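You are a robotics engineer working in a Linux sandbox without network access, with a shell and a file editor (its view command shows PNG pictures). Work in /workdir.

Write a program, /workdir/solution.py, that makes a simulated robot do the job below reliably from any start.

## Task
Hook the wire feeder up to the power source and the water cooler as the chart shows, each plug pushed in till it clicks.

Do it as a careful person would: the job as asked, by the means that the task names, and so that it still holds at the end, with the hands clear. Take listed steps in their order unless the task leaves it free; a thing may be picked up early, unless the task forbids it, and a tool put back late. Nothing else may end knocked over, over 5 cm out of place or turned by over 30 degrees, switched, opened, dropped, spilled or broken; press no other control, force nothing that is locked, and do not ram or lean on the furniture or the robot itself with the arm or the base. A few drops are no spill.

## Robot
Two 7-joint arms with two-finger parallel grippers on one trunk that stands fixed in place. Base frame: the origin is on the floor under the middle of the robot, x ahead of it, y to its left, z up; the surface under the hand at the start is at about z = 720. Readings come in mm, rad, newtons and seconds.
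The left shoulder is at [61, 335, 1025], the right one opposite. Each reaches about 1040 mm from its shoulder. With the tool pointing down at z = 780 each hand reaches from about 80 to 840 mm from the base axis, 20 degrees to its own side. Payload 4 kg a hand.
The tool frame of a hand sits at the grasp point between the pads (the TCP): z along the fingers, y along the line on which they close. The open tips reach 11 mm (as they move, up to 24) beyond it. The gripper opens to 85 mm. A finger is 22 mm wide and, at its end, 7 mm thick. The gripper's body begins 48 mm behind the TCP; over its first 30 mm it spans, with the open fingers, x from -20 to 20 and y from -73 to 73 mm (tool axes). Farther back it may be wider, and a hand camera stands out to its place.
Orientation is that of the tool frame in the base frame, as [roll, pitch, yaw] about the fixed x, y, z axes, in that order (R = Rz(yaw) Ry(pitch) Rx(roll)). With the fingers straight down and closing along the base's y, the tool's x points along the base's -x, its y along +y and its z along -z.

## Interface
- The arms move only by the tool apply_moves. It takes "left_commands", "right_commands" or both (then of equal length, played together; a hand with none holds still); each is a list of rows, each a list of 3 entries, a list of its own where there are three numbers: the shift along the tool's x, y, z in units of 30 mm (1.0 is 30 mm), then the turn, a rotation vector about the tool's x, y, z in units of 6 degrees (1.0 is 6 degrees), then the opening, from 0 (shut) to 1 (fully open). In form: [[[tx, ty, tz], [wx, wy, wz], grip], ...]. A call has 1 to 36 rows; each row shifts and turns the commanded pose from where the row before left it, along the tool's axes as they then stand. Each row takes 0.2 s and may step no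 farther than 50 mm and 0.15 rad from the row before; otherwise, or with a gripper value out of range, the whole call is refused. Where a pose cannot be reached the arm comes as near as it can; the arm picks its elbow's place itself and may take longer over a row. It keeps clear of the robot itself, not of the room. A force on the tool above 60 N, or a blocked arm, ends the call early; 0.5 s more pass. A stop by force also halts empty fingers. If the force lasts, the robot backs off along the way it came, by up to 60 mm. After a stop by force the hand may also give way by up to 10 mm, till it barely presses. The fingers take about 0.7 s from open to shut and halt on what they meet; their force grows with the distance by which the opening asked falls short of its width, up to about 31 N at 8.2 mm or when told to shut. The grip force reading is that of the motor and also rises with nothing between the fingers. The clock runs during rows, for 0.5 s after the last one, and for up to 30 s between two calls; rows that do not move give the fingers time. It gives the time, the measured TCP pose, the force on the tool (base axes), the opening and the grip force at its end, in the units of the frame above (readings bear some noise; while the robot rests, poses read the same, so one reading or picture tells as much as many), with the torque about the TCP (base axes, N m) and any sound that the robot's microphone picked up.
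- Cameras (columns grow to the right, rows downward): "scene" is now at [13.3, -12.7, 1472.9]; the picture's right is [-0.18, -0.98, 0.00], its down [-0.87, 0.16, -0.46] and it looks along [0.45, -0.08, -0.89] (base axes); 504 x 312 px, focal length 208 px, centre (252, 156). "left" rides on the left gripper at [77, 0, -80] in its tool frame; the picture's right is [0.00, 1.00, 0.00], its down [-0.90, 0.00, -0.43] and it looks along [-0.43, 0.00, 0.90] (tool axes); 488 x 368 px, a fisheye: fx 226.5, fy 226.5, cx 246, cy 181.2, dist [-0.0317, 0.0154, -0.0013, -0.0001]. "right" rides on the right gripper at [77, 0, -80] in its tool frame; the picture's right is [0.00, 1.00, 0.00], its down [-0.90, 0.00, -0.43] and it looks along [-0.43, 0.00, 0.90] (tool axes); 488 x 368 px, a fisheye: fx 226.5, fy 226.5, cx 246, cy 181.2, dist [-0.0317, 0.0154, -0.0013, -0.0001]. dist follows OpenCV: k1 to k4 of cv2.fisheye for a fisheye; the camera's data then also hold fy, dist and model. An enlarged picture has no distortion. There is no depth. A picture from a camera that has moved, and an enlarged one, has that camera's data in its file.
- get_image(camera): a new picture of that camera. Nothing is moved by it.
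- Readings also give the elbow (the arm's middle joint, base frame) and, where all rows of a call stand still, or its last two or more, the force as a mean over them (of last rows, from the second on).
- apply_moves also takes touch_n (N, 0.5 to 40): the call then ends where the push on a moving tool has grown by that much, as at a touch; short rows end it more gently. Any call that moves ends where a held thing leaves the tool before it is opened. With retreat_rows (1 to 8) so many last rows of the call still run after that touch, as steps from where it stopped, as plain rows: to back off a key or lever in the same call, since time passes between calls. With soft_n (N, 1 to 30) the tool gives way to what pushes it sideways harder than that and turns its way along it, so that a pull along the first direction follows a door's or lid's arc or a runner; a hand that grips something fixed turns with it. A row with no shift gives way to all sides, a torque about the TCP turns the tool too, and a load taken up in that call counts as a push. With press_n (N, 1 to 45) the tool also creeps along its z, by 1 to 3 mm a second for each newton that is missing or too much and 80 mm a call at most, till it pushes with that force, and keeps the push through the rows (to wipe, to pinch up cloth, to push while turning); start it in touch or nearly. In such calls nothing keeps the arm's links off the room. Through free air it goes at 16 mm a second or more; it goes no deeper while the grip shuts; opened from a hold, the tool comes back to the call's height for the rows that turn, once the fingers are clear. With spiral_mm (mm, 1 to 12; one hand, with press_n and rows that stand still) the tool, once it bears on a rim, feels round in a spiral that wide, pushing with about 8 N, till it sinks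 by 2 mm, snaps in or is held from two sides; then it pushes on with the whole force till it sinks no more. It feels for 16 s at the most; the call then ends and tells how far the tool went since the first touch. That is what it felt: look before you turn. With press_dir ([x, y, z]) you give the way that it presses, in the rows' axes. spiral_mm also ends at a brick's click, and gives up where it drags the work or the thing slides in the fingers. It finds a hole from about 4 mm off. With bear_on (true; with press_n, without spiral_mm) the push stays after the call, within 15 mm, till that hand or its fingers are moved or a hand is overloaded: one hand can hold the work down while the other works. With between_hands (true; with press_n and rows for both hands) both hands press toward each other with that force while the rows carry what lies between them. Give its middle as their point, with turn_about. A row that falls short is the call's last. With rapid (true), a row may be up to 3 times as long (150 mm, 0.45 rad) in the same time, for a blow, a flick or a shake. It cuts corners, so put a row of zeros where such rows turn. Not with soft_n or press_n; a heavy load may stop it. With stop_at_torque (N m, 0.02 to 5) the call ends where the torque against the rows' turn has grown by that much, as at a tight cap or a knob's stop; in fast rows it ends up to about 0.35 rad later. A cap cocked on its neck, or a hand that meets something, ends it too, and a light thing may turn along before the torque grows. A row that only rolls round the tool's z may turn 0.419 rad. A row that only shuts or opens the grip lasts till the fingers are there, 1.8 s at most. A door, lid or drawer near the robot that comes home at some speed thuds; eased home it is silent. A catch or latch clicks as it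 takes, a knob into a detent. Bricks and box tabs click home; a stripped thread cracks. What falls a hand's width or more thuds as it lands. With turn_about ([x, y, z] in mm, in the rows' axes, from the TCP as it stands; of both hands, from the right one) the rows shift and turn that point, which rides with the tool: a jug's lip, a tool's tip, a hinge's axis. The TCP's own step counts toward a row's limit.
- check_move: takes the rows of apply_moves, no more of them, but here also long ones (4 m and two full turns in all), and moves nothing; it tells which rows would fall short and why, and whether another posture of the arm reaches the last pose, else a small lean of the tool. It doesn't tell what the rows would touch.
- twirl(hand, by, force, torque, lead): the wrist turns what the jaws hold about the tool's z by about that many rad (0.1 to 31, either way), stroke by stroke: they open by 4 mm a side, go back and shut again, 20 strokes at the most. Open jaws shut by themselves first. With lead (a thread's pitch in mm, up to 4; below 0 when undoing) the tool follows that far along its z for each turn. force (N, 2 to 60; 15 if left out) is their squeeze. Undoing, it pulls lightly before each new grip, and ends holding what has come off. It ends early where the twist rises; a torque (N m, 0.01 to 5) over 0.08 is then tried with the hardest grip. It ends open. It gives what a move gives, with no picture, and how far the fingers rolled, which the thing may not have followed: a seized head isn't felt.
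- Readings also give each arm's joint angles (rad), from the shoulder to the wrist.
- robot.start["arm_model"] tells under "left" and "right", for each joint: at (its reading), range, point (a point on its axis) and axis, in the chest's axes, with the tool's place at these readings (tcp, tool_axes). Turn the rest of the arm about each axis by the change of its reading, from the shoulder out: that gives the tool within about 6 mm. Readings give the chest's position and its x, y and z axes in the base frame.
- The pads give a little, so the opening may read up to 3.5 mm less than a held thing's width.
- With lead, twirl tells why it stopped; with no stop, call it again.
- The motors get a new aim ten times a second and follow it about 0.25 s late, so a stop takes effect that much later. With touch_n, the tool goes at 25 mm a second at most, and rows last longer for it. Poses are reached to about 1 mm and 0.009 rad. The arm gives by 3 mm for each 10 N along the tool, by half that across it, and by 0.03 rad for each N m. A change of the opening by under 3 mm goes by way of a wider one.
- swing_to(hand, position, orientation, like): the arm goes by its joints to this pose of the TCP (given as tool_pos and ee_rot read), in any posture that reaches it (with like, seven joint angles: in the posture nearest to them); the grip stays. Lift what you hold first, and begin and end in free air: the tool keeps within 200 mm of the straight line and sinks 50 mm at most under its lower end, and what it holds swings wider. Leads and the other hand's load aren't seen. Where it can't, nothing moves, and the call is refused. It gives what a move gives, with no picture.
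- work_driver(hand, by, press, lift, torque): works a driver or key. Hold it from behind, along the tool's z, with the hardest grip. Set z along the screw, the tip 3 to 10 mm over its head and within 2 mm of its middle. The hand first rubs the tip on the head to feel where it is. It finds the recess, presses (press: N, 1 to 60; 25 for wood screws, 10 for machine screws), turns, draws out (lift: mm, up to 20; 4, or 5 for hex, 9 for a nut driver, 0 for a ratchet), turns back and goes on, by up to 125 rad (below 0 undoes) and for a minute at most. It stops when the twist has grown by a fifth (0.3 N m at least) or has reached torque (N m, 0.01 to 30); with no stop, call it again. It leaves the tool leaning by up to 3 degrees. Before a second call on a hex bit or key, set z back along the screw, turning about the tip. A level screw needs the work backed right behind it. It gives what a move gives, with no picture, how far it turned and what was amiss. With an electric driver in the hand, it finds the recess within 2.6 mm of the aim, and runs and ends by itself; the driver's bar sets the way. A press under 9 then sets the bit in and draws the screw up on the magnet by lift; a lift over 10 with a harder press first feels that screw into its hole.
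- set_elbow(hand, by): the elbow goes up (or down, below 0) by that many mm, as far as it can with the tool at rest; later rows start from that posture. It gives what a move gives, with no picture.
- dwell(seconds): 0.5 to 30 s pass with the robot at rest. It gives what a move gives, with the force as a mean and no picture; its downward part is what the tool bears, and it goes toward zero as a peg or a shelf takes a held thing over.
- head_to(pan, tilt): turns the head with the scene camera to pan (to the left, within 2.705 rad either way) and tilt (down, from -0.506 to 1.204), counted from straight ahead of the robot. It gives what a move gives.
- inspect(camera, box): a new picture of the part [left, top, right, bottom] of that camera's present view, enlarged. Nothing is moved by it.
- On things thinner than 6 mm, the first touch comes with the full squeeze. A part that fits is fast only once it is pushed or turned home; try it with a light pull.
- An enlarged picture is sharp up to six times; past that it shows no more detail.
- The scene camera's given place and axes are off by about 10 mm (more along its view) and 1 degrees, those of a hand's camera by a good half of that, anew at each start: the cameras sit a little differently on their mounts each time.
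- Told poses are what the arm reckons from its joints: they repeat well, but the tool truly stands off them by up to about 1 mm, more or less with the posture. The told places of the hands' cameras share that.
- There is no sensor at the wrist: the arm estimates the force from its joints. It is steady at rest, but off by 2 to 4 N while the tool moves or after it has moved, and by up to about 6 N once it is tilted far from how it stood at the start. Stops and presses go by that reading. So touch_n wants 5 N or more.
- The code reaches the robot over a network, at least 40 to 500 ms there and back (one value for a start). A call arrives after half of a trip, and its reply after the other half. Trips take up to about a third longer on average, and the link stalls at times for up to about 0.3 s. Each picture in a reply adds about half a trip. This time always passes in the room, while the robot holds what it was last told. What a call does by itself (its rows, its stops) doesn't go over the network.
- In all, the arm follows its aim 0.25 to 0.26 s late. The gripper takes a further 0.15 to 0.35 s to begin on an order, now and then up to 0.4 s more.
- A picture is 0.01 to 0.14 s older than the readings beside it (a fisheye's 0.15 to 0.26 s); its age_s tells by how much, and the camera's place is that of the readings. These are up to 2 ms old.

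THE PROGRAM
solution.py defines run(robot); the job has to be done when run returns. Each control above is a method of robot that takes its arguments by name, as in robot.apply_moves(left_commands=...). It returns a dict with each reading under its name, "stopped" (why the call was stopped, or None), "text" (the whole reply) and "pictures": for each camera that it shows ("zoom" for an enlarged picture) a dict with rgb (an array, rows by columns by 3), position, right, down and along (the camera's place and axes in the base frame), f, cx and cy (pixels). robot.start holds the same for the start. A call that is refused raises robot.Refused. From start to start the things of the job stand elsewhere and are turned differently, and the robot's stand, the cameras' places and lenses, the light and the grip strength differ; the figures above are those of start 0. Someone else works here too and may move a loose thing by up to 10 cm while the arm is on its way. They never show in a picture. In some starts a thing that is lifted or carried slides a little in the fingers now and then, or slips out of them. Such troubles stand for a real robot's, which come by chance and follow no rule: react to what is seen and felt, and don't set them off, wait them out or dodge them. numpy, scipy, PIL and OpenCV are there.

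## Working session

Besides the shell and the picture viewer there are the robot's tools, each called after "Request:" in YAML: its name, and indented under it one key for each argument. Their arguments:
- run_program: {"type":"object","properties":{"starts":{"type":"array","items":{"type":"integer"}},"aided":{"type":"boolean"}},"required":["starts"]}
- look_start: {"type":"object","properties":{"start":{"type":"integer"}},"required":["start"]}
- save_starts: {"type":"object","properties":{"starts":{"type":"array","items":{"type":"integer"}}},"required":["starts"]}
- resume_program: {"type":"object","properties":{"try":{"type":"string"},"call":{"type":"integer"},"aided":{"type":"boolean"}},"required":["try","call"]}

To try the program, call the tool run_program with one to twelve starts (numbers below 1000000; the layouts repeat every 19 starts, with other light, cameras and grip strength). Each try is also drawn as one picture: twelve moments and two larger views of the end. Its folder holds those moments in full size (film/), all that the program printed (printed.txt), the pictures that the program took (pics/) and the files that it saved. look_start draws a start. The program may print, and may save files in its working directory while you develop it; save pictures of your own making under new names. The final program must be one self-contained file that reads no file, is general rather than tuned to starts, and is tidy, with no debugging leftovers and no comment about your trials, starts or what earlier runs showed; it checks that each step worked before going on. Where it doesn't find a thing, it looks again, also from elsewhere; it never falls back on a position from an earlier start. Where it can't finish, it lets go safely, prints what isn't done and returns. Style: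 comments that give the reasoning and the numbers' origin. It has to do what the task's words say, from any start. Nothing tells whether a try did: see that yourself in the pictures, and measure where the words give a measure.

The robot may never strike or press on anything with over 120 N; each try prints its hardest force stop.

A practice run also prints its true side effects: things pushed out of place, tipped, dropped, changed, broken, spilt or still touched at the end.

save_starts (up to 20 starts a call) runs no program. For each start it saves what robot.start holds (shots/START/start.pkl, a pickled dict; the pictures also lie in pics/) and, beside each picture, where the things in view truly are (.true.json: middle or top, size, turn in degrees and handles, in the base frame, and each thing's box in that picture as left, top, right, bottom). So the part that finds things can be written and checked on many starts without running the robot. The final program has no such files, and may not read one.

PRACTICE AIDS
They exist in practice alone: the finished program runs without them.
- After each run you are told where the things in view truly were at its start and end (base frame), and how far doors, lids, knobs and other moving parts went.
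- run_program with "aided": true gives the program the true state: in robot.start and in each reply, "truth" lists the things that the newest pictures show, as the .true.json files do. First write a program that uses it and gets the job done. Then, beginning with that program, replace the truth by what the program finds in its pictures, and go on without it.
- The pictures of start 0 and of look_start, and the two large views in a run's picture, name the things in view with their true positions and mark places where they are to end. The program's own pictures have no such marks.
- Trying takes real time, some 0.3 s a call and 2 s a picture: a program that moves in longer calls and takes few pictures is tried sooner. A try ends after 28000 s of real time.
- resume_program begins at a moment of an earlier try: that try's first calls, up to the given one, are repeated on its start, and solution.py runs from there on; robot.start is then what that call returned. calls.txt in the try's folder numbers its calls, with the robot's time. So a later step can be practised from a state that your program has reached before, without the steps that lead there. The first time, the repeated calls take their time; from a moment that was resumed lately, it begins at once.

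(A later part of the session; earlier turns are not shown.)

```bash
cd /workdir && sed -n 900,1390p solution.py
```

```text
            if merit < LIKELY_PLUG or any(np.linalg.norm(plug.middle - p.middle) < 16 for p in plugs):
                continue
            plugs.append(plug)
            socket = self.socket_of(plug)
            on_known = socket in self.seated or any(np.linalg.norm(plug.middle - p.middle) < 30 for p in known)
            if merit > least_merit and open_ends > 0 and not on_known:
                open_ends -= 1
                if socket:
                    self.half_in[socket] = plug
                else:
                    self.loose.append(plug)
        grid = level_grid(xs, ys, BENCH_Z + CABLE_RADIUS)
        likeness = colour_at(self.views, colour, grid)
        # A cable's middle line is a ridge of the blurred map.
        near, wide = cv2.GaussianBlur(likeness, (0, 0), 0.8), cv2.GaussianBlur(likeness, (0, 0), 3.0)
        points = grid[(near > 0.55) & (near - wide > 0.25) & (near > 0.85 * cv2.dilate(near, np.ones((3, 3))))]
        for plug in plugs:
            local = (points - plug.middle) @ plug.frame
            points = points[(abs(local[:, 0]) > HALF_BODY + BOOT_LENGTH) | (abs(local[:, 1]) > plug.radius + 8)]
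        self.cables[colour] = points

    def socket_of(self, plug):
        """The socket whose mouth holds this plug's pin, if any."""
        for name, machine in self.arm.machines.items():
            if plug.colour in machine.offsets:
                tip = (plug.tip - machine.socket(plug.colour)) @ machine.frame
                if tip[0] > -8 and np.hypot(*tip[1:]) < 14:
                    return name, plug.colour
        return None

    def open_machines(self, colour):
        return [self.arm.machines[name] for name in LEADS[colour].machines
                if (name, colour) not in self.seated and (name, colour) not in self.half_in]

    def obstacles(self, colour, but=None):
        """The fixed and the loose balls that a hand on this lead has to mind."""
        # While its other end is loose, a lead doesn't stand out in its half circle.
        fixed = [things[things[:, 3] > CABLE_RADIUS] if c == colour else things
                 for (_, c), things in self.seated.items()]
        fixed += [balls(plug) for plug in self.half_in.values() if plug is not but]
        loose = [balls(plug) for plug in self.loose if plug is not but]
        return fixed, loose + [cable_balls(points) for c, points in self.cables.items() if but or c != colour]

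    def grasps(self, plug, seen_as=None, also_fixed=()):
        pose, (fixed, loose) = seen_as or plug, self.obstacles(plug.colour, but=plug)
        return plan_grasps(self.arm, pose.middle, pose.yaw, pose.rise, pose.radius, fixed + list(also_fixed), loose)

    def grip_cost(self, plug):
        return min((grasp.cost for grasp in self.grasps(plug)), default=np.inf)

    def machine_for(self, plug):
        """Of a lead's two loose ends the left one, looking along the pins, goes to the left machine."""
        machines = self.open_machines(plug.colour)
        partner = [p for p in self.loose if p.colour == plug.colour and p is not plug]
        if len(machines) == 2 and partner:
            heading = plug.axis + partner[0].axis + [0.5, 0, 0]      # ahead, where the pins disagree
            return machines[0] if np.cross(heading, plug.middle - partner[0].middle)[2] > 0 else machines[1]
        return min(machines, key=lambda machine: np.linalg.norm(machine.socket(plug.colour) - plug.middle))

    def would_cover(self, plug):
        """The other leads with a plug that could no longer be gripped well once this one is in."""
        extra = [seated_balls(self.machine_for(plug), plug.colour)]
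        covered = set()
        for other in self.loose:
            if other.colour != plug.colour:
                before, after = self.grasps(other), self.grasps(other, also_fixed=extra)
                if before and (not after or after[0].cost > before[0].cost + 6):
                    covered.add(other.colour)
        return covered

    def is_woven_under(self, colour):
        """Whether this lead crosses just once beneath its neighbour, and would hook it if it went first.

        One of its plugs then lies outside the neighbour's two, and no picture shows it unbroken.
        """
        ends = [plug.middle for plug in self.loose if plug.colour == colour]
        others = [plug.middle for plug in self.loose if plug.colour in self.arm.colours and plug.colour != colour]
        if len(ends) < 2 or len(others) < 2:
            return False
        chord = others[1] - others[0]
        if sum(0 < (end - others[0]) @ chord < chord @ chord for end in ends) != 1:
            return False
        for view in self.views:
            pixels = view.project(ends)
            if view.shows(pixels).all():
                patches = cv2.connectedComponents((colour_maps(view)[colour] > 0.4).astype(np.uint8))[1]
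                first, second = (patches[int(row), int(column)] for column, row in pixels)
                if first == second > 0:
                    return False
        return True


def search_bench(arm, lookouts, clicked, hopeful):
    feeder, views = arm.machines['wire feeder'], []
    places = [feeder.middle + [-back, out * arm.outward, up] for back, out, up in lookouts]
    arm.grip = 1.0                               # open, the fingers hide less
    for place in places[::1 if abs(places[0][1] - arm.pos[1]) < abs(places[-1][1] - arm.pos[1]) else -1]:
        arm.travel(arm.raised(130), (place, tool_frame()), step=40)
        views.append(arm.look())
    return Bench(arm, views, clicked, hopeful)


# ---------------------------------------------------------------------------------------------
# Handling a plug
# ---------------------------------------------------------------------------------------------
class Hold:
    """A plug in the fingers, kept in the tool's frame."""

    def __init__(self, arm, plug):
        self.arm, self.colour = arm, plug.colour
        # Shutting the fingers has centred it and laid it along the pads.
        self.middle = (plug.middle - arm.pos) @ arm.frame * [1, 0, 1]
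        axis = unit(plug.axis @ arm.frame * [1, 0, 1])
        self.frame = np.c_[axis, [0, 1, 0], np.cross(axis, [0, 1, 0])]

    @property
    def plug(self):
        return Plug(self.colour, self.arm.pos + self.arm.frame @ self.middle, self.arm.frame @ self.frame)

    def before(self, machine, distance):
        """The tool's pose with the plug in line with its socket and the pin's tip this far from the panel."""
        middle = machine.socket(self.colour) - machine.frame[:, 0] * (distance + HALF_BODY + PIN_LENGTH)
        tool = machine.frame @ self.frame.T
        return middle - tool @ self.middle, tool

    def in_view(self, machine):
        """As before, at the distance from which the camera sees the plug's front against the bare
        panel, below the ring of its own colour."""
        back, _, up = (CAMERA_IN_TOOL - self.middle) @ self.frame * [-1, 1, 1] + [HALF_BODY, 0, -11]
        return self.before(machine, np.clip(28 * back / max(up, 1) - PIN_LENGTH, 20, 80))

    def depth_in(self, machine):
        return (self.plug.tip - machine.socket(self.colour)) @ machine.frame[:, 0]

    def measure(self):
        """See how it really sits; gives how far its tip is from where it was thought to be."""
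        if self.arm.width < 2 * self.plug.radius - 3.5:
            raise Trouble(f'the {self.colour} plug is no longer in the fingers')
        before = self.plug
        seen = fit_held(self.arm.look(before.place(corners([0, 0, 0], [48, 24, 16]))), before)
        if seen.score < 0.4:                     # nothing better is known; the socket will be felt for
            return 0.0
        self.middle, self.frame = (seen.middle - self.arm.pos) @ self.arm.frame, self.arm.frame.T @ seen.frame
        return np.linalg.norm(seen.tip - before.tip)


def short_of(grasp, distance):
    """The hand comes and goes along its fingers, so that it needs no more room than at the grasp."""
    return grasp.pos - distance * grasp.frame[:, 2], grasp.frame


def hover_over(arm, grasp):
    """90 mm short of a grasp the tips clear the plugs that are in, and the camera looks past them."""
    arm.grip = grasp.opening / 85.0
    arm.travel(arm.raised(110), short_of(grasp, 90), step=35)


def close_on(arm, grasp, width, opening=0.0):
    """Go down over a thing, feeling for what may be in the way, and shut the fingers on it."""
    arm.grip = grasp.opening / 85.0
    arm.travel(short_of(grasp, 85), short_of(grasp, 70), step=12)
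    arm.move(short_of(grasp, 12), short_of(grasp, 0), step=4, touch_n=8)
    missing = (grasp.pos - arm.pos) @ grasp.frame[:, 2]
    if missing > 3:
        raise Trouble(f'the fingers met something {missing:.0f} mm short of the grip')
    arm.set_opening(opening)
    if not width - 3.5 < arm.width < width + 3.5:          # the pads give; the corners stand 2 mm proud
        raise Trouble(f'the fingers shut to {arm.width:.0f} mm instead of {width:.0f}')


def take(bench, plug, choice):
    """Grip the plug, after a closer look: somebody may have moved it since the bench was searched."""
    arm = bench.arm
    grasps = bench.grasps(plug)
    if not grasps:
        raise Trouble(f"there's no room to grip the {plug.colour} plug")
    hover_over(arm, grasps[0])
    close = arm.look(corners(plug.middle, [50, 50, 20]))
    # The close picture alone decides where it is; the others only add its height and slope.
    seen = fit_plug([close], fit_loose(bench.views + [close], plug), [6, 6, 0.2, 0.01, 0.2])
    inside = seen.place(level_grid(np.arange(-17, 18, 2), np.arange(-5, 6, 2), 0))
    filled = colour_at([close], plug.colour, inside).mean()
    grasps = bench.grasps(plug, seen)
    if seen.score < 0.3 or seen.score + filled < LIKELY_PLUG or not grasps:
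        raise Trouble(f"the {plug.colour} plug isn't where it was seen")
    grasp = grasps[min(choice, len(grasps) - 1)]
    close_on(arm, grasp, 2 * plug.radius)
    return Hold(arm, seen)


def way_out(plug, fixed):
    """How far to draw the plug back along itself, so that it rises without hooking a lead that is in."""
    own, backward = balls(plug), -unit(plug.axis * [1, 1, 0])

    def merit(distance):
        apart = np.linalg.norm((own[:, :3] + distance * backward)[:, None, :2] - fixed[:, :2], axis=-1)
        # 12 mm of room cover the error of a lead's reckoned curve; more is not worth the way.
        return np.min(apart - own[:, 3:] - fixed[:, 3], initial=12.0) - distance / 10

    return max(range(0, 71, 5), key=merit) * backward


def carry(bench, hold, machine):
    """Lift the plug and bring it before its socket: low, unless it has to pass over another lead."""
    arm, plug, socket = hold.arm, hold.plug, machine.socket(hold.colour)
    goal, frame = hold.in_view(machine)
    fixed = joined(bench.obstacles(hold.colour)[0])
    out = way_out(plug, fixed)
    way = np.linspace(plug.middle + out, goal + frame @ hold.middle, 30)[:, :2]
    passed = fixed[cKDTree(way).query(fixed[:, :2])[0] < 45]
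    height = np.max(passed[:, 2] + passed[:, 3] + 20, initial=socket[2])
    # It comes back from the panel before it turns, as the pin would swing into it.
    back = np.array([min(0.0, socket[0] - 60 - plug.middle[0] - out[0]), 0, 0])
    free = arm.aim_pos - 12 * arm.aim_frame[:, 2] + out
    lifted = np.array([*(free + back)[:2], arm.aim_pos[2] + height - plug.middle[2]])
    # A lead weighs little, so 12 N means that it is caught on something.
    arm.travel(*[(pos, arm.aim_frame) for pos in (free - out, free, lifted)], (goal + (height - socket[2]) * UP, frame),
               (goal, frame), step=10, touch_n=12)


def line_up(hold, machine):
    """Set the plug in line with the socket, once a measurement agrees with how it was thought to sit."""
    arm = hold.arm
    for _ in range(4):
        change = hold.measure()
        pos, frame = hold.before(machine, -PIN_LENGTH)
        if room_to_machines(pos + hand_points(arm.width + 10) @ frame.T, arm.machines) < 1.5:
            raise Trouble(f'the {hold.colour} plug sits too badly in the fingers')
        if change < 3.0:
            arm.travel(hold.before(machine, 12), hold.before(machine, 5), step=6)
            return
        arm.travel(hold.in_view(machine), step=6)
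    raise Trouble(f"the pictures don't agree on how the {hold.colour} plug sits in the fingers")


def push_home(hold, machine):
    """The catch takes about 12 N, and a plug that is a little cocked needs more for its last mm; from
    about 28 N on it slides in the fingers."""
    for force in (18, 23):
        hold.arm.press(machine.frame[:, 0], force)


def insert(hold, machine):
    """Feel the pin into the socket, and push it till it clicks."""
    arm = hold.arm
    for _ in range(3):
        line_up(hold, machine)
        arm.heard_click = False
        arm.move(hold.before(machine, -8), step=1.5, touch_n=7)
        if hold.depth_in(machine) < 4:           # on the rim
            arm.press(machine.frame[:, 0], 18, spiral_mm=5)
        if hold.depth_in(machine) > 4:
            push_home(hold, machine)
        if arm.heard_click:
            return
        drawn_out = arm.pos - machine.frame[:, 0] * (hold.depth_in(machine) + 8)
        arm.travel((drawn_out, arm.frame), hold.in_view(machine), step=4)
    raise Trouble(f"the {hold.colour} plug didn't click in at the {machine.name}")


def let_go(arm):
    """Free what is held, and draw back along the fingers."""
    if arm.holding:
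        # A loose lead springs sideways; in a narrow gap it could jam and ride up with the hand.  But
        # within a plug's length of the panels there is room for only a little.
        room = room_to_machines(arm.pos + hand_points(50) @ arm.frame.T, arm.machines)
        arm.set_opening(50 if room > 2 * HALF_BODY else arm.width + 9)
    arm.aim_here()
    distance = max(0.0, BENCH_Z + 130 - arm.pos[2]) / -arm.frame[2, 2]
    arm.move((arm.pos - distance * arm.frame[:, 2], arm.frame), step=12)


def put_down(arm):
    """After trouble: lay what is still held on the open bench, and let go."""
    if arm.holding and arm.pos[2] > BENCH_Z + 45:
        clear = np.array([min(arm.pos[0], arm.machines['wire feeder'].middle[0] - 110), *arm.pos[1:]])
        arm.aim_here()
        if not arm.move((clear, arm.frame), step=5, touch_n=10):
            arm.move(([*clear[:2], BENCH_Z + 29], arm.frame), step=4, touch_n=6)
    let_go(arm)


def is_home(arm, machine, colour, pushed_again):
    """Whether, seen from above, a plug of this colour stands in the socket with its body at the panel."""
    home = seated_plug(machine, colour)
    arm.travel(arm.raised(130), (home.place([-5, 0, 80]), tool_frame(machine.yaw)))
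    view = arm.look(corners(home.middle - 12 * home.axis, [42, 35, 15]))
    best = max((fit_plug([view], home.changed(np.array([-out, 0, 0, 0, 0])), [6, 2, 0.2, 0.005, 0.03], 'seated')
                for out in (0, 8)), key=lambda plug: plug.score)
    gap = (home.middle - best.middle) @ home.axis
    # A plug that is home but droops reads up to 2 mm.  One that has had a second push is home if it
    # is within the last 4 mm, where the catch acts.
    return best.score > 0.45 and gap < (4.0 if pushed_again else 2.8)


def pull_clear(bench, colour, end):
    """Draw the end of a lead whose plug can't be gripped, or seen, into the open by its cable."""
    arm, points = bench.arm, bench.cables[colour]
    options = []
    for point in points[np.argsort(np.linalg.norm(points - end, axis=1))][:150:6]:
        near = points[np.linalg.norm(points - point, axis=1) < 13]
        if len(near) >= 7:
            direction = np.linalg.svd(near - near.mean(0))[2][0]
            grasps = plan_grasps(arm, near.mean(0), wrapped(2 * np.arctan2(direction[1], direction[0])) / 2, 0.0,
                                 CABLE_RADIUS, *bench.obstacles(colour))
            options += [(grasp.cost + np.linalg.norm(point - end) / 8, grasp) for grasp in grasps[:1]]
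    if not options:
        raise Trouble(f'neither the {colour} plug nor its cable can be gripped')
    grasp = min(options, key=lambda option: option[0])[1]
    hover_over(arm, grasp)
    close_on(arm, grasp, 2 * CABLE_RADIUS, opening=2.0)
    # It goes 90 mm toward the open bench before this lead's sockets or, if it is there already, on
    # away from the end; but not to the bench's edge.
    open_bench = np.mean([arm.machines[name].socket(colour) for name in LEADS[colour].machines], axis=0) - [230, 0, 0]
    pull, away = (open_bench - grasp.pos) * [1, 0.5, 0], unit((grasp.pos - end) * [1, 1, 0])
    pull *= min(1.0, 90 / np.linalg.norm(pull))
    pull += away * (90 - np.linalg.norm(pull))
    pull[0] = max(pull[0], open_bench[0] - 10 - grasp.pos[0])
    # Meanwhile the hand turns the end halfway toward the machines.
    yaw, rise, roll = arm.angles(grasp.frame)
    heading = yaw if grasp.frame[:, 0] @ away > 0 else wrapped(yaw + np.pi)
    yaw = arm.outward * np.clip(arm.outward * (yaw - heading / 2), *arm.yaw_range)
    # A lead slides with far less than 7 N, and a plug that is in holds more.
    arm.move((grasp.pos + 4 * UP, grasp.frame), (grasp.pos + pull + 4 * UP, tool_frame(yaw, rise, roll)),
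             step=4, touch_n=7)
    let_go(arm)


# ---------------------------------------------------------------------------------------------
# The job
# ---------------------------------------------------------------------------------------------
AWKWARD = 14.0           # the cost of a grip at which a finger would land squarely on something loose


class Job:
    def __init__(self, robot):
        self.robot = robot
        self.arms = [Arm(robot, 'left'), Arm(robot, 'right')]
        self.sockets = [(name, colour) for colour, lead in LEADS.items() for name in lead.machines]
        self.clicked, self.pushed_again = set(), set()
        self.tried = {colour: [] for colour in LEADS}    # 'grip' or 'pull', since a plug of that lead went in

    def open_sockets(self, arm):
        return [s for s in self.sockets if s[1] in arm.colours and s not in self.clicked]

    def tried_twice(self, colour, what):
        return self.tried[colour][-2:] == [what, what]

    def is_home(self, arm, socket):
        return is_home(arm, arm.machines[socket[0]], socket[1], socket in self.pushed_again)

    def connect(self, bench, plug, machine):
        arm, tried, socket = bench.arm, self.tried[plug.colour], (machine.name, plug.colour)
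        tried.append('grip')
        hold = take(bench, plug, choice=(tried.count('grip') - 1) % 3)
        if plug in bench.half_in.values():
            push_home(hold, machine)
            self.pushed_again.add(socket)
        else:
            carry(bench, hold, machine)
            insert(hold, machine)
        let_go(arm)
        if not self.is_home(arm, socket):
            raise Trouble(f"the {plug.colour} plug isn't seen home in the {machine.name}")
        self.clicked.add(socket)
        tried.clear()

    def end_to_fetch(self, bench, colour, looked_again):
        """The end of this lead that should first be drawn into the open, if any."""
        plugs = [plug for plug in bench.loose if plug.colour == colour]
        for plug in sorted(plugs, key=bench.grip_cost, reverse=True):
            if bench.grip_cost(plug) > AWKWARD or self.tried_twice(colour, 'grip'):
                return plug.place([-HALF_BODY - BOOT_LENGTH, 0, 0])
        if len(plugs) < len(bench.open_machines(colour)):
            if not looked_again:
                raise Trouble(f"a {colour} plug isn't seen")
            cable = bench.cables[colour]
            if len(cable):                       # the lost end is the part farthest from the known one
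                known = [plug.middle for plug in plugs]
                known += [things[0, :3] for (_, c), things in bench.seated.items() if c == colour]
                return cable[np.argmax(np.linalg.norm(cable - (known or [cable.mean(0)])[0], axis=1))]
        return None

    def step(self, bench, patient, looked_again):
        """Do the best next thing with this arm; False if the other arm should go first."""
        arm = bench.arm
        for (name, colour), plug in bench.half_in.items():
            if colour in arm.colours:
                self.connect(bench, plug, arm.machines[name])
                return True
        ready = [plug for plug in bench.loose if plug.colour in arm.colours and bench.grasps(plug)]
        # An end that is hemmed in or out of sight is fetched first, while its lead still lies free.
        # If two pulls haven't helped, the plugs that can be gripped have their turn.
        for colour in sorted(arm.colours, key=lambda c: len(self.tried[c])):
            if not (ready and self.tried_twice(colour, 'pull')):
                end = self.end_to_fetch(bench, colour, looked_again)
                if end is not None:
                    self.tried[colour].append('pull')
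                    pull_clear(bench, colour, end)
                    return True
        if not ready:
            raise Trouble(f'no loose plug is seen on the {arm.side}')

        covered = {plug: bench.would_cover(plug) for plug in ready}
        begun = {colour for _, colour in self.clicked}
        # A lead that is begun is finished; an upper lead goes before one that is woven under it; a
        # plug goes before another covers it; the short leads go before the long ones round them; and
        # the feeder's end goes first, as the other end then swings outward, away from its neighbours.
        plug = min(ready, key=lambda p: (p.colour not in begun, bench.is_woven_under(p.colour), len(covered[p]),
                                         arm.colours.index(p.colour), bench.machine_for(p) is not bench.feeder))
        if patient and covered[plug] - set(arm.colours):
            return False
        self.connect(bench, plug, bench.machine_for(plug))
        return True

    def work(self, arm, patient):
        """Fill this arm's sockets.  After a setback it searches from other places, and every other
        time it also takes a doubtful find for a plug, which the close look then has to bear out."""
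        setbacks = 0
        for _ in range(12):                      # three steps to a socket before the other arm has a turn
            if not self.open_sockets(arm) or setbacks > len(LOOKOUTS):
                return
            try:
                bench = search_bench(arm, LOOKOUTS[setbacks % len(LOOKOUTS)], self.clicked, hopeful=setbacks % 2 == 1)
                if not self.step(bench, patient, looked_again=setbacks > 0):
                    return
                setbacks = 0
            except (Trouble, self.robot.Refused) as trouble:
                report(trouble)
                put_down(arm)
                setbacks += 1

    def check(self, arm):
        """Look at this arm's plugs once more, as the work since may have pulled on their leads."""
        for socket in sorted((s for s in self.clicked if s[1] in arm.colours),
                             key=lambda s: arm.outward * arm.machines[s[0]].socket(s[1])[1]):
            if not self.is_home(arm, socket):
                self.clicked.remove(socket)

    def measure_sockets(self):
        """Both hands do this before anything is plugged in, as a plug hides its ring."""
        for pan, tilt in [(0.0, 0.9), (0.25, 0.75), (-0.25, 1.05)]:
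            for arm in self.arms:
                arm.park()
            try:
                rough = spot_machines(self.robot, pan, tilt)
                for arm in self.arms:
                    if not arm.machines:
                        survey(arm, rough)
                        arm.park()
                return
            except (Trouble, self.robot.Refused) as trouble:
                report(trouble)
        raise Trouble("the sockets couldn't be measured")

    def do(self):
        for arm in self.arms:
            arm.take_posture()
        self.measure_sockets()
        for round_ in range(4):
            for arm in self.arms:
                if self.open_sockets(arm):
                    self.work(arm, patient=round_ == 0)
                    arm.park()
            if len(self.clicked) == len(self.sockets):
                for arm in self.arms[::-1]:
                    self.check(arm)
                    arm.park()
                if len(self.clicked) == len(self.sockets):
                    return


def report(trouble):
    print(f'Setback: {trouble}.')


def run(robot):
    job = Job(robot)
    try:
        job.do()
    except (Trouble, robot.Refused) as trouble:
        report(trouble)
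        for arm in job.arms:
            put_down(arm)
            arm.park()
    missing = [f'{colour} at the {name}' for name, colour in job.sockets if (name, colour) not in job.clicked]
    print('Not plugged in: ' + ', '.join(missing) + '.' if missing else 'All eight plugs are clicked in.')
```

```bash
cd /workdir && cut -c1-220 runs/026_start2005/calls.txt | head -150
```

```text
1 2.3 s apply_moves
2 13.2 s swing_to
3 14.8 s apply_moves
4 27.7 s swing_to
5 29.2 s apply_moves
6 31.0 s apply_moves
7 32.3 s head_to
8 32.4 s get_image
9 32.6 s inspect
10 32.9 s inspect
11 33.1 s inspect
12 35.2 s apply_moves
13 35.3 s get_image
14 37.2 s apply_moves
15 37.4 s get_image
16 38.5 s apply_moves
17 38.6 s get_image
18 40.4 s apply_moves
19 40.5 s get_image
20 43.1 s apply_moves
21 43.2 s get_image
22 45.2 s apply_moves
23 45.4 s get_image
24 47.5 s apply_moves
25 47.7 s get_image
26 50.5 s apply_moves
27 50.6 s get_image
28 52.4 s apply_moves
29 52.6 s get_image
30 55.2 s apply_moves
31 56.6 s apply_moves
32 56.7 s get_image
33 58.6 s apply_moves
34 58.8 s get_image
35 60.1 s apply_moves
36 60.2 s get_image
37 62.0 s apply_moves
38 62.1 s get_image
39 64.7 s apply_moves
40 64.8 s get_image
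41 66.8 s apply_moves
42 67.0 s get_image
43 69.2 s apply_moves
44 69.3 s get_image
45 72.1 s apply_moves
46 72.2 s get_image
47 74.1 s apply_moves
48 74.2 s get_image
49 76.7 s apply_moves
50 79.0 s apply_moves
51 79.2 s get_image
52 80.9 s apply_moves
53 81.0 s get_image
54 82.7 s apply_moves
55 82.8 s get_image
56 89.8 s apply_moves
57 89.9 s inspect
58 92.1 s apply_moves
59 96.3 s apply_moves
60 97.7 s apply_moves
61 103.3 s apply_moves
62 103.4 s inspect
63 105.2 s apply_moves
64 107.6 s apply_moves
65 110.9 s apply_moves
66 113.9 s apply_moves
67 117.0 s apply_moves
68 118.6 s apply_moves
69 120.4 s apply_moves
70 121.5 s apply_moves
71 121.6 s inspect
72 124.7 s apply_moves
73 124.8 s get_image
74 126.7 s apply_moves
75 126.8 s get_image
76 128.5 s apply_moves
77 128.6 s get_image
78 135.1 s apply_moves
79 135.3 s inspect
80 136.8 s apply_moves
81 141.0 s apply_moves
82 142.2 s apply_moves
83 145.9 s apply_moves
84 146.0 s inspect
85 147.8 s apply_moves
86 150.2 s apply_moves
87 153.2 s apply_moves
88 156.3 s apply_moves
89 157.9 s apply_moves
90 159.7 s apply_moves
91 160.9 s apply_moves
92 161.7 s apply_moves
93 161.9 s inspect
94 164.6 s apply_moves
95 164.7 s get_image
96 167.2 s apply_moves
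97 167.3 s get_image
98 169.0 s apply_moves
99 169.1 s get_image
100 174.7 s apply_moves
101 174.8 s inspect
102 176.3 s apply_moves
103 181.3 s apply_moves
104 182.7 s apply_moves
105 190.4 s apply_moves
106 190.6 s inspect
107 192.4 s apply_moves
108 194.7 s apply_moves
109 197.9 s apply_moves
110 200.9 s apply_moves
111 203.9 s apply_moves
112 205.4 s apply_moves
113 207.2 s apply_moves
114 208.2 s apply_moves
115 208.4 s inspect
116 210.9 s apply_moves
117 211.0 s get_image
118 212.9 s apply_moves
119 213.0 s get_image
120 214.7 s apply_moves
121 214.8 s get_image
122 220.2 s apply_moves
123 220.4 s inspect
124 221.8 s apply_moves
125 226.3 s apply_moves
126 227.7 s apply_moves
127 232.1 s apply_moves
128 232.2 s inspect
129 234.0 s apply_moves
130 236.2 s apply_moves
131 239.7 s apply_moves
132 242.7 s apply_moves
133 245.7 s apply_moves
134 248.1 s apply_moves
135 249.9 s apply_moves
136 250.9 s apply_moves
137 251.8 s apply_moves
138 251.9 s inspect
139 254.2 s apply_moves
140 255.7 s apply_moves
141 255.8 s get_image
142 257.5 s apply_moves
143 257.6 s get_image
144 259.4 s apply_moves
145 260.3 s apply_moves
146 260.4 s get_image
147 267.3 s apply_moves
148 267.4 s inspect
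149 268.9 s apply_moves
150 273.3 s apply_moves
```

Request:
run_program:
  starts: [2010,2011,2012,2013,2014,2015,2016,2017,2018]

```text
start 2010: the program ran to its end; ended at 521 s after 251 calls; force stops 0; side effects: none; picture: runs/027_start2010/film.png
truly, at the start (base frame, mm): black power lead middle [253.0, 165.0, 721.0]; black power lead plug middle [385.0, 315.0, 731.0], turned -91.0 degrees; black power lead plug middle [379.0, 10.0, 731.0], turned -91.0 degrees; yellow control lead middle [385.0, 173.0, 724.0]; yellow control lead plug middle [473.0, 244.0, 730.0], turned -94.0 degrees; yellow control lead plug middle [461.0, 90.0, 730.0], turned -94.0 degrees; blue hose middle [374.0, -177.0, 724.0]; blue hose plug middle [514.0, -321.0, 729.0], turned -86.0 degrees; blue hose plug middle [493.0, -17.0, 729.0], turned -86.0 degrees; red hose middle [333.0, -117.0, 731.0]; red hose plug middle [392.0, -209.0, 730.0], turned -103.0 degrees; red hose plug middle [433.0, -75.0, 730.0], turned -112.0 degrees; hook-up chart middle [722.0, 29.0, 960.0], turned -89.0 degrees
truly, at the end (base frame, mm): black power lead middle [417.0, 192.0, 748.0]; black power lead plug middle [544.0, 345.0, 770.0], turned -90.0 degrees; black power lead plug middle [544.0, 40.0, 770.0], turned -90.0 degrees; yellow control lead middle [462.0, 187.0, 764.0]; yellow control lead plug middle [544.0, 265.0, 770.0], turned -90.0 degrees; yellow control lead plug middle [544.0, 110.0, 770.0], turned -90.0 degrees; blue hose middle [418.0, -182.0, 745.0]; blue hose plug middle [544.0, -335.0, 770.0], turned -90.0 degrees; blue hose plug middle [544.0, -30.0, 770.0], turned -90.0 degrees; red hose middle [462.0, -178.0, 765.0]; red hose plug middle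 [544.0, -255.0, 770.0], turned -90.0 degrees; red hose plug middle [544.0, -100.0, 770.0], turned -90.0 degrees
All eight plugs are clicked in.

start 2011: the program ran to its end; ended at 468 s after 252 calls; force stops 0; side effects: none; picture: runs/027_start2011/film.png
truly, at the start (base frame, mm): black power lead middle [346.0, 155.0, 725.0]; black power lead plug middle [512.0, 266.0, 731.0], turned -106.0 degrees; black power lead plug middle [429.0, -27.0, 731.0], turned -106.0 degrees; yellow control lead middle [396.0, 123.0, 724.0]; yellow control lead plug middle [489.0, 188.0, 730.0], turned -98.0 degrees; yellow control lead plug middle [466.0, 34.0, 730.0], turned -98.0 degrees; blue hose middle [292.0, -274.0, 724.0]; blue hose plug middle [451.0, -395.0, 729.0], turned -78.0 degrees; blue hose plug middle [386.0, -97.0, 729.0], turned -78.0 degrees; red hose middle [335.0, -232.0, 725.0]; red hose plug middle [417.0, -309.0, 729.0], turned -90.0 degrees; red hose plug middle [416.0, -154.0, 729.0], turned -90.0 degrees; hook-up chart middle [730.0, -40.0, 960.0], turned -87.0 degrees
truly, at the end (base frame, mm): black power lead middle [418.0, 144.0, 746.0]; black power lead plug middle [544.0, 295.0, 770.0], turned -90.0 degrees; black power lead plug middle [544.0, -10.0, 770.0], turned -90.0 degrees; yellow control lead middle [462.0, 137.0, 764.0]; yellow control lead plug middle [544.0, 215.0, 770.0], turned -90.0 degrees; yellow control lead plug middle [544.0, 60.0, 770.0], turned -90.0 degrees; blue hose middle [418.0, -232.0, 745.0]; blue hose plug middle [545.0, -385.0, 770.0], turned -90.0 degrees; blue hose plug middle [545.0, -80.0, 770.0], turned -90.0 degrees; red hose middle [463.0, -227.0, 765.0]; red hose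 plug middle [545.0, -305.0, 770.0], turned -90.0 degrees; red hose plug middle [545.0, -150.0, 770.0], turned -90.0 degrees
All eight plugs are clicked in.

start 2012: the program ran to its end; ended at 447 s after 254 calls; force stops 0; side effects: none; picture: runs/027_start2012/film.png
truly, at the start (base frame, mm): black power lead middle [326.0, 187.0, 725.0]; black power lead plug middle [465.0, 330.0, 731.0], turned -94.0 degrees; black power lead plug middle [444.0, 26.0, 731.0], turned -94.0 degrees; yellow control lead middle [358.0, 167.0, 724.0]; yellow control lead plug middle [440.0, 244.0, 730.0], turned -90.0 degrees; yellow control lead plug middle [440.0, 89.0, 730.0], turned -90.0 degrees; blue hose middle [347.0, -221.0, 724.0]; blue hose plug middle [503.0, -346.0, 729.0], turned -79.0 degrees; blue hose plug middle [445.0, -47.0, 729.0], turned -79.0 degrees; red hose middle [414.0, -201.0, 725.0]; red hose plug middle [509.0, -262.0, 729.0], turned -79.0 degrees; red hose plug middle [480.0, -110.0, 729.0], turned -79.0 degrees; hook-up chart middle [737.0, 5.0, 960.0], turned -89.0 degrees
truly, at the end (base frame, mm): black power lead middle [417.0, 192.0, 748.0]; black power lead plug middle [544.0, 345.0, 770.0], turned -90.0 degrees; black power lead plug middle [544.0, 40.0, 770.0], turned -90.0 degrees; yellow control lead middle [462.0, 187.0, 763.0]; yellow control lead plug middle [544.0, 265.0, 770.0], turned -90.0 degrees; yellow control lead plug middle [544.0, 110.0, 770.0], turned -90.0 degrees; blue hose middle [418.0, -183.0, 743.0]; blue hose plug middle [544.0, -335.0, 769.0], turned -90.0 degrees; blue hose plug middle [544.0, -30.0, 770.0], turned -90.0 degrees; red hose middle [462.0, -177.0, 764.0]; red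 hose plug middle [544.0, -255.0, 769.0], turned -90.0 degrees; red hose plug middle [544.0, -100.0, 770.0], turned -90.0 degrees
All eight plugs are clicked in.

start 2013: the program ran to its end; ended at 558 s after 270 calls; force stops 0; side effects: none; picture: runs/027_start2013/film.png
truly, at the start (base frame, mm): black power lead middle [353.0, 196.0, 725.0]; black power lead plug middle [437.0, 362.0, 731.0], turned -72.0 degrees; black power lead plug middle [530.0, 72.0, 731.0], turned -73.0 degrees; yellow control lead middle [403.0, 183.0, 724.0]; yellow control lead plug middle [451.0, 285.0, 730.0], turned -69.0 degrees; yellow control lead plug middle [508.0, 141.0, 730.0], turned -69.0 degrees; blue hose middle [277.0, -89.0, 723.0]; blue hose plug middle [393.0, -252.0, 729.0], turned -95.0 degrees; blue hose plug middle [419.0, 52.0, 729.0], turned -95.0 degrees; red hose middle [383.0, -105.0, 725.0]; red hose plug middle [477.0, -168.0, 729.0], turned -80.0 degrees; red hose plug middle [451.0, -15.0, 729.0], turned -81.0 degrees; hook-up chart middle [739.0, 54.0, 960.0], turned -88.0 degrees
truly, at the end (base frame, mm): black power lead middle [415.0, 261.0, 747.0]; black power lead plug middle [544.0, 395.0, 770.0], turned -90.0 degrees; black power lead plug middle [544.0, 90.0, 770.0], turned -90.0 degrees; yellow control lead middle [462.0, 237.0, 764.0]; yellow control lead plug middle [544.0, 315.0, 770.0], turned -90.0 degrees; yellow control lead plug middle [544.0, 160.0, 770.0], turned -90.0 degrees; blue hose middle [418.0, -133.0, 745.0]; blue hose plug middle [545.0, -285.0, 770.0], turned -90.0 degrees; blue hose plug middle [544.0, 20.0, 770.0], turned -90.0 degrees; red hose middle [462.0, -127.0, 766.0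]; red hose plug middle [545.0, -205.0, 770.0], turned -90.0 degrees; red hose plug middle [545.0, -50.0, 770.0], turned -90.0 degrees
Setback: the left hand was stopped on its way: it fell short.
All eight plugs are clicked in.

start 2014: the program ran to its end; ended at 479 s after 254 calls; force stops 0; side effects: none; picture: runs/027_start2014/film.png
truly, at the start (base frame, mm): black power lead middle [282.0, 126.0, 724.0]; black power lead plug middle [391.0, 294.0, 731.0], turned -82.0 degrees; black power lead plug middle [431.0, -8.0, 731.0], turned -82.0 degrees; yellow control lead middle [321.0, 89.0, 724.0]; yellow control lead plug middle [370.0, 191.0, 730.0], turned -69.0 degrees; yellow control lead plug middle [426.0, 46.0, 730.0], turned -69.0 degrees; blue hose middle [317.0, -218.0, 724.0]; blue hose plug middle [423.0, -388.0, 729.0], turned -99.0 degrees; blue hose plug middle [468.0, -86.0, 729.0], turned -99.0 degrees; red hose middle [357.0, -219.0, 725.0]; red hose plug middle [427.0, -307.0, 729.0], turned -98.0 degrees; red hose plug middle [450.0, -154.0, 729.0], turned -98.0 degrees; hook-up chart middle [722.0, -36.0, 960.0], turned -91.0 degrees
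truly, at the end (base frame, mm): black power lead middle [417.0, 143.0, 748.0]; black power lead plug middle [544.0, 295.0, 770.0], turned -90.0 degrees; black power lead plug middle [544.0, -10.0, 770.0], turned -90.0 degrees; yellow control lead middle [462.0, 138.0, 762.0]; yellow control lead plug middle [544.0, 215.0, 770.0], turned -90.0 degrees; yellow control lead plug middle [544.0, 60.0, 770.0], turned -90.0 degrees; blue hose middle [418.0, -233.0, 745.0]; blue hose plug middle [545.0, -385.0, 770.0], turned -90.0 degrees; blue hose plug middle [545.0, -80.0, 770.0], turned -90.0 degrees; red hose middle [463.0, -227.0, 765.0]; red hose plug middle [545.0, -305.0, 770.0], turned -90.0 degrees; red hose plug middle [545.0, -150.0, 770.0], turned -90.0 degrees
All eight plugs are clicked in.

start 2015: the program ran to its end; ended at 527 s after 257 calls; force stops 0; side effects: none; picture: runs/027_start2015/film.png
truly, at the start (base frame, mm): black power lead middle [401.0, 228.0, 725.0]; black power lead plug middle [517.0, 390.0, 731.0], turned -85.0 degrees; black power lead plug middle [543.0, 87.0, 731.0], turned -85.0 degrees; yellow control lead middle [460.0, 255.0, 724.0]; yellow control lead plug middle [563.0, 303.0, 730.0], turned -108.0 degrees; yellow control lead plug middle [514.0, 156.0, 730.0], turned -108.0 degrees; blue hose middle [409.0, -172.0, 724.0]; blue hose plug middle [560.0, -303.0, 729.0], turned -81.0 degrees; blue hose plug middle [514.0, -2.0, 729.0], turned -81.0 degrees; red hose middle [421.0, -123.0, 725.0]; red hose plug middle [498.0, -205.0, 729.0], turned -94.0 degrees; red hose plug middle [508.0, -50.0, 729.0], turned -94.0 degrees; hook-up chart middle [764.0, 37.0, 960.0], turned -89.0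 degrees
truly, at the end (base frame, mm): black power lead middle [467.0, 243.0, 748.0]; black power lead plug middle [594.0, 395.0, 770.0], turned -90.0 degrees; black power lead plug middle [594.0, 90.0, 770.0], turned -90.0 degrees; yellow control lead middle [512.0, 238.0, 764.0]; yellow control lead plug middle [594.0, 315.0, 770.0], turned -90.0 degrees; yellow control lead plug middle [594.0, 160.0, 770.0], turned -90.0 degrees; blue hose middle [468.0, -133.0, 745.0]; blue hose plug middle [595.0, -285.0, 770.0], turned -90.0 degrees; blue hose plug middle [594.0, 20.0, 770.0], turned -90.0 degrees; red hose middle [512.0, -127.0, 765.0]; red hose plug middle [595.0, -205.0, 770.0], turned -90.0 degrees; red hose plug middle [595.0, -50.0, 770.0], turned -90.0 degrees
All eight plugs are clicked in.

start 2016: the program ran to its end; ended at 489 s after 255 calls; force stops 0; side effects: none; picture: runs/027_start2016/film.png
truly, at the start (base frame, mm): black power lead middle [312.0, 54.0, 723.0]; black power lead plug middle [417.0, 224.0, 731.0], turned -82.0 degrees; black power lead plug middle [463.0, -78.0, 731.0], turned -81.0 degrees; yellow control lead middle [440.0, 139.0, 724.0]; yellow control lead plug middle [531.0, 205.0, 730.0], turned -98.0 degrees; yellow control lead plug middle [511.0, 52.0, 730.0], turned -98.0 degrees; blue hose middle [344.0, -248.0, 724.0]; blue hose plug middle [415.0, -435.0, 729.0], turned -110.0 degrees; blue hose plug middle [517.0, -148.0, 729.0], turned -110.0 degrees; red hose middle [415.0, -286.0, 725.0]; red hose plug middle [489.0, -371.0, 729.0], turned -95.0 degrees; red hose plug middle [503.0, -216.0, 729.0], turned -95.0 degrees; hook-up chart middle [773.0, -70.0, 960.0], turned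 -93.0 degrees
truly, at the end (base frame, mm): black power lead middle [467.0, 93.0, 748.0]; black power lead plug middle [594.0, 245.0, 770.0], turned -90.0 degrees; black power lead plug middle [594.0, -60.0, 770.0], turned -90.0 degrees; yellow control lead middle [512.0, 87.0, 762.0]; yellow control lead plug middle [594.0, 165.0, 770.0], turned -90.0 degrees; yellow control lead plug middle [594.0, 10.0, 770.0], turned -90.0 degrees; blue hose middle [468.0, -283.0, 744.0]; blue hose plug middle [595.0, -435.0, 770.0], turned -90.0 degrees; blue hose plug middle [594.0, -130.0, 770.0], turned -90.0 degrees; red hose middle [513.0, -277.0, 763.0]; red hose plug middle [595.0, -355.0, 770.0], turned -90.0 degrees; red hose plug middle [595.0, -200.0, 770.0], turned -90.0 degrees
All eight plugs are clicked in.

start 2017: the program ran to its end; ended at 495 s after 258 calls; force stops 0; side effects: none; picture: runs/027_start2017/film.png
truly, at the start (base frame, mm): black power lead middle [522.0, 203.0, 727.0]; black power lead plug middle [657.0, 348.0, 731.0], turned -93.0 degrees; black power lead plug middle [647.0, 44.0, 731.0], turned -93.0 degrees; yellow control lead middle [518.0, 153.0, 724.0]; yellow control lead plug middle [558.0, 256.0, 730.0], turned -65.0 degrees; yellow control lead plug middle [625.0, 127.0, 730.0], turned -59.0 degrees; blue hose middle [492.0, -111.0, 724.0]; blue hose plug middle [553.0, -302.0, 729.0], turned -113.0 degrees; blue hose plug middle [670.0, -20.0, 729.0], turned -113.0 degrees; red hose middle [480.0, -135.0, 725.0]; red hose plug middle [552.0, -222.0, 729.0], turned -97.0 degrees; red hose plug middle [571.0, -68.0, 729.0], turned -97.0 degrees; hook-up chart middle [865.0, 24.0, 960.0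], turned -90.0 degrees
truly, at the end (base frame, mm): black power lead middle [567.0, 193.0, 748.0]; black power lead plug middle [694.0, 345.0, 770.0], turned -90.0 degrees; black power lead plug middle [694.0, 40.0, 770.0], turned -90.0 degrees; yellow control lead middle [612.0, 187.0, 763.0]; yellow control lead plug middle [694.0, 265.0, 770.0], turned -90.0 degrees; yellow control lead plug middle [694.0, 110.0, 770.0], turned -90.0 degrees; blue hose middle [567.0, -183.0, 746.0]; blue hose plug middle [695.0, -335.0, 770.0], turned -90.0 degrees; blue hose plug middle [694.0, -30.0, 770.0], turned -90.0 degrees; red hose middle [612.0, -177.0, 766.0]; red hose plug middle [695.0, -255.0, 770.0], turned -90.0 degrees; red hose plug middle [695.0, -100.0, 770.0], turned -90.0 degrees
All eight plugs are clicked in.

start 2018: the program ran to its end; ended at 485 s after 257 calls; force stops 0; side effects: none; picture: runs/027_start2018/film.png
truly, at the start (base frame, mm): black power lead middle [409.0, 239.0, 725.0]; black power lead plug middle [529.0, 399.0, 731.0], turned -87.0 degrees; black power lead plug middle [548.0, 95.0, 731.0], turned -87.0 degrees; yellow control lead middle [496.0, 253.0, 724.0]; yellow control lead plug middle [555.0, 349.0, 730.0], turned -75.0 degrees; yellow control lead plug middle [595.0, 199.0, 730.0], turned -75.0 degrees; blue hose middle [371.0, -96.0, 722.0]; blue hose plug middle [492.0, -255.0, 729.0], turned -93.0 degrees; blue hose plug middle [508.0, 49.0, 729.0], turned -93.0 degrees; red hose middle [509.0, -96.0, 725.0]; red hose plug middle [587.0, -178.0, 729.0], turned -93.0 degrees; red hose plug middle [595.0, -23.0, 729.0], turned -93.0 degrees; hook-up chart middle [842.0, 45.0,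 960.0], turned -93.0 degrees
truly, at the end (base frame, mm): black power lead middle [517.0, 242.0, 747.0]; black power lead plug middle [644.0, 395.0, 770.0], turned -90.0 degrees; black power lead plug middle [644.0, 90.0, 770.0], turned -90.0 degrees; yellow control lead middle [562.0, 237.0, 763.0]; yellow control lead plug middle [644.0, 315.0, 770.0], turned -90.0 degrees; yellow control lead plug middle [644.0, 160.0, 770.0], turned -90.0 degrees; blue hose middle [518.0, -133.0, 745.0]; blue hose plug middle [645.0, -285.0, 770.0], turned -90.0 degrees; blue hose plug middle [644.0, 20.0, 770.0], turned -90.0 degrees; red hose middle [562.0, -127.0, 766.0]; red hose plug middle [644.0, -205.0, 770.0], turned -90.0 degrees; red hose plug middle [644.0, -50.0, 770.0], turned -90.0 degrees
All eight plugs are clicked in.
```

View /workdir/runs/026_start2005/film.png

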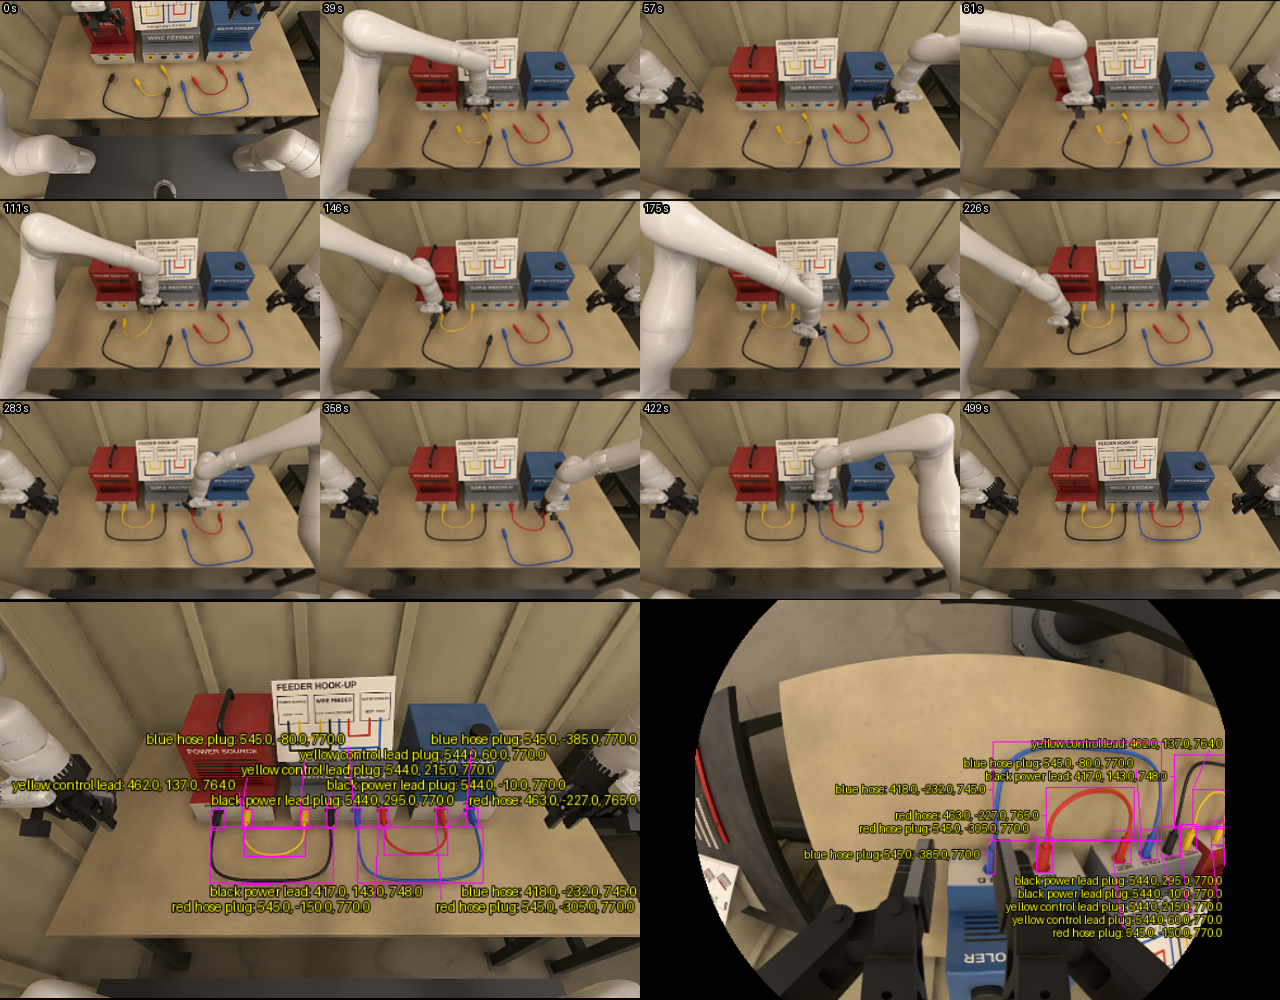

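```bash
cd /workdir && sed -n '150,300p' runs/026_start2005/calls.txt | tr '\n' ';' ; echo; ls runs/026_start2005/pics | wc -l; ls runs/026_start2005/pics | tail -60 | tr '\n' ' '
```

```text
150 273.3 s apply_moves;151 274.7 s apply_moves;152 280.1 s apply_moves;153 280.2 s inspect;154 281.2 s apply_moves;155 281.3 s inspect;156 283.1 s apply_moves;157 285.6 s apply_moves;158 288.6 s apply_moves;159 291.7 s apply_moves;160 293.3 s apply_moves;161 295.1 s apply_moves;162 296.9 s apply_moves;163 297.8 s apply_moves;164 300.5 s apply_moves;165 300.7 s get_image;166 303.1 s apply_moves;167 303.2 s get_image;168 305.1 s apply_moves;169 305.3 s get_image;170 313.1 s apply_moves;171 313.2 s inspect;172 314.7 s apply_moves;173 318.9 s apply_moves;174 320.1 s apply_moves;175 323.1 s apply_moves;176 326.2 s apply_moves;177 328.1 s apply_moves;178 330.7 s apply_moves;179 331.7 s apply_moves;180 332.5 s apply_moves;181 332.6 s inspect;182 335.4 s apply_moves;183 335.5 s get_image;184 337.2 s apply_moves;185 337.3 s get_image;186 339.8 s apply_moves;187 339.9 s get_image;188 346.7 s apply_moves;189 346.9 s inspect;190 348.3 s apply_moves;191 352.8 s apply_moves;192 354.2 s apply_moves;193 357.6 s apply_moves;194 357.7 s inspect;195 359.5 s apply_moves;196 361.5 s apply_moves;197 367.1 s apply_moves;198 370.1 s apply_moves;199 373.2 s apply_moves;200 374.8 s apply_moves;201 376.6 s apply_moves;202 377.7 s apply_moves;203 378.6 s apply_moves;204 378.8 s inspect;205 382.3 s apply_moves;206 382.4 s get_image;207 384.1 s apply_moves;208 384.2 s get_image;209 386.7 s apply_moves;210 386.8 s get_image;211 393.3 s apply_moves;212 393.4 s inspect;213 394.9 s apply_moves;214 399.1 s apply_moves;215 400.5 s apply_moves;216 407.0 s apply_moves;217 407.2 s inspect;218 408.4 s apply_moves;219 408.5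 s inspect;220 410.1 s apply_moves;221 412.4 s apply_moves;222 415.5 s apply_moves;223 418.6 s apply_moves;224 421.6 s apply_moves;225 423.2 s apply_moves;226 425.1 s apply_moves;227 426.1 s apply_moves;228 426.2 s inspect;229 428.7 s apply_moves;230 428.9 s get_image;231 430.6 s apply_moves;232 430.7 s get_image;233 432.4 s apply_moves;234 432.5 s get_image;235 438.1 s apply_moves;236 438.3 s inspect;237 439.7 s apply_moves;238 444.2 s apply_moves;239 445.6 s apply_moves;240 450.2 s apply_moves;241 450.3 s inspect;242 452.1 s apply_moves;243 454.4 s apply_moves;244 458.7 s apply_moves;245 461.8 s apply_moves;246 464.8 s apply_moves;247 466.4 s apply_moves;248 468.2 s apply_moves;249 469.3 s apply_moves;250 470.1 s apply_moves;251 470.2 s inspect;252 472.4 s apply_moves;253 476.8 s apply_moves;254 476.9 s inspect;255 479.2 s apply_moves;256 479.3 s inspect;257 481.5 s apply_moves;258 481.6 s inspect;259 483.2 s apply_moves;260 483.3 s inspect;261 486.2 s apply_moves;262 490.4 s apply_moves;263 490.5 s inspect;264 492.1 s apply_moves;265 492.2 s inspect;266 494.4 s apply_moves;267 494.5 s inspect;268 496.1 s apply_moves;269 496.2 s inspect;270 498.5 s apply_moves;
174
200_right.json 200_right.png 202_zoom.json 202_zoom.png 213_zoom.json 213_zoom.png 215_right.json 215_right.png 218_right.json 218_right.png 220_right.json 220_right.png 222_zoom.json 222_zoom.png 228_zoom.json 228_zoom.png 239_zoom.json 239_zoom.png 241_right.json 241_right.png 243_right.json 243_right.png 245_right.json 245_right.png 247_zoom.json 247_zoom.png 253_zoom.json 253_zoom.png 255_zoom.json 255_zoom.png 265_zoom.json 265_zoom.png 267_right.json 267_right.png 269_right.json 269_right.png 271_right.json 271_right.png 273_zoom.json 273_zoom.png 279_zoom.json 279_zoom.png 290_zoom.json 290_zoom.png 293_zoom.json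 293_zoom.png 295_zoom.json 295_zoom.png 297_zoom.json 297_zoom.png 299_zoom.json 299_zoom.png 302_zoom.json 302_zoom.png 304_zoom.json 304_zoom.png 307_zoom.json 307_zoom.png 309_zoom.json 309_zoom.png 
```

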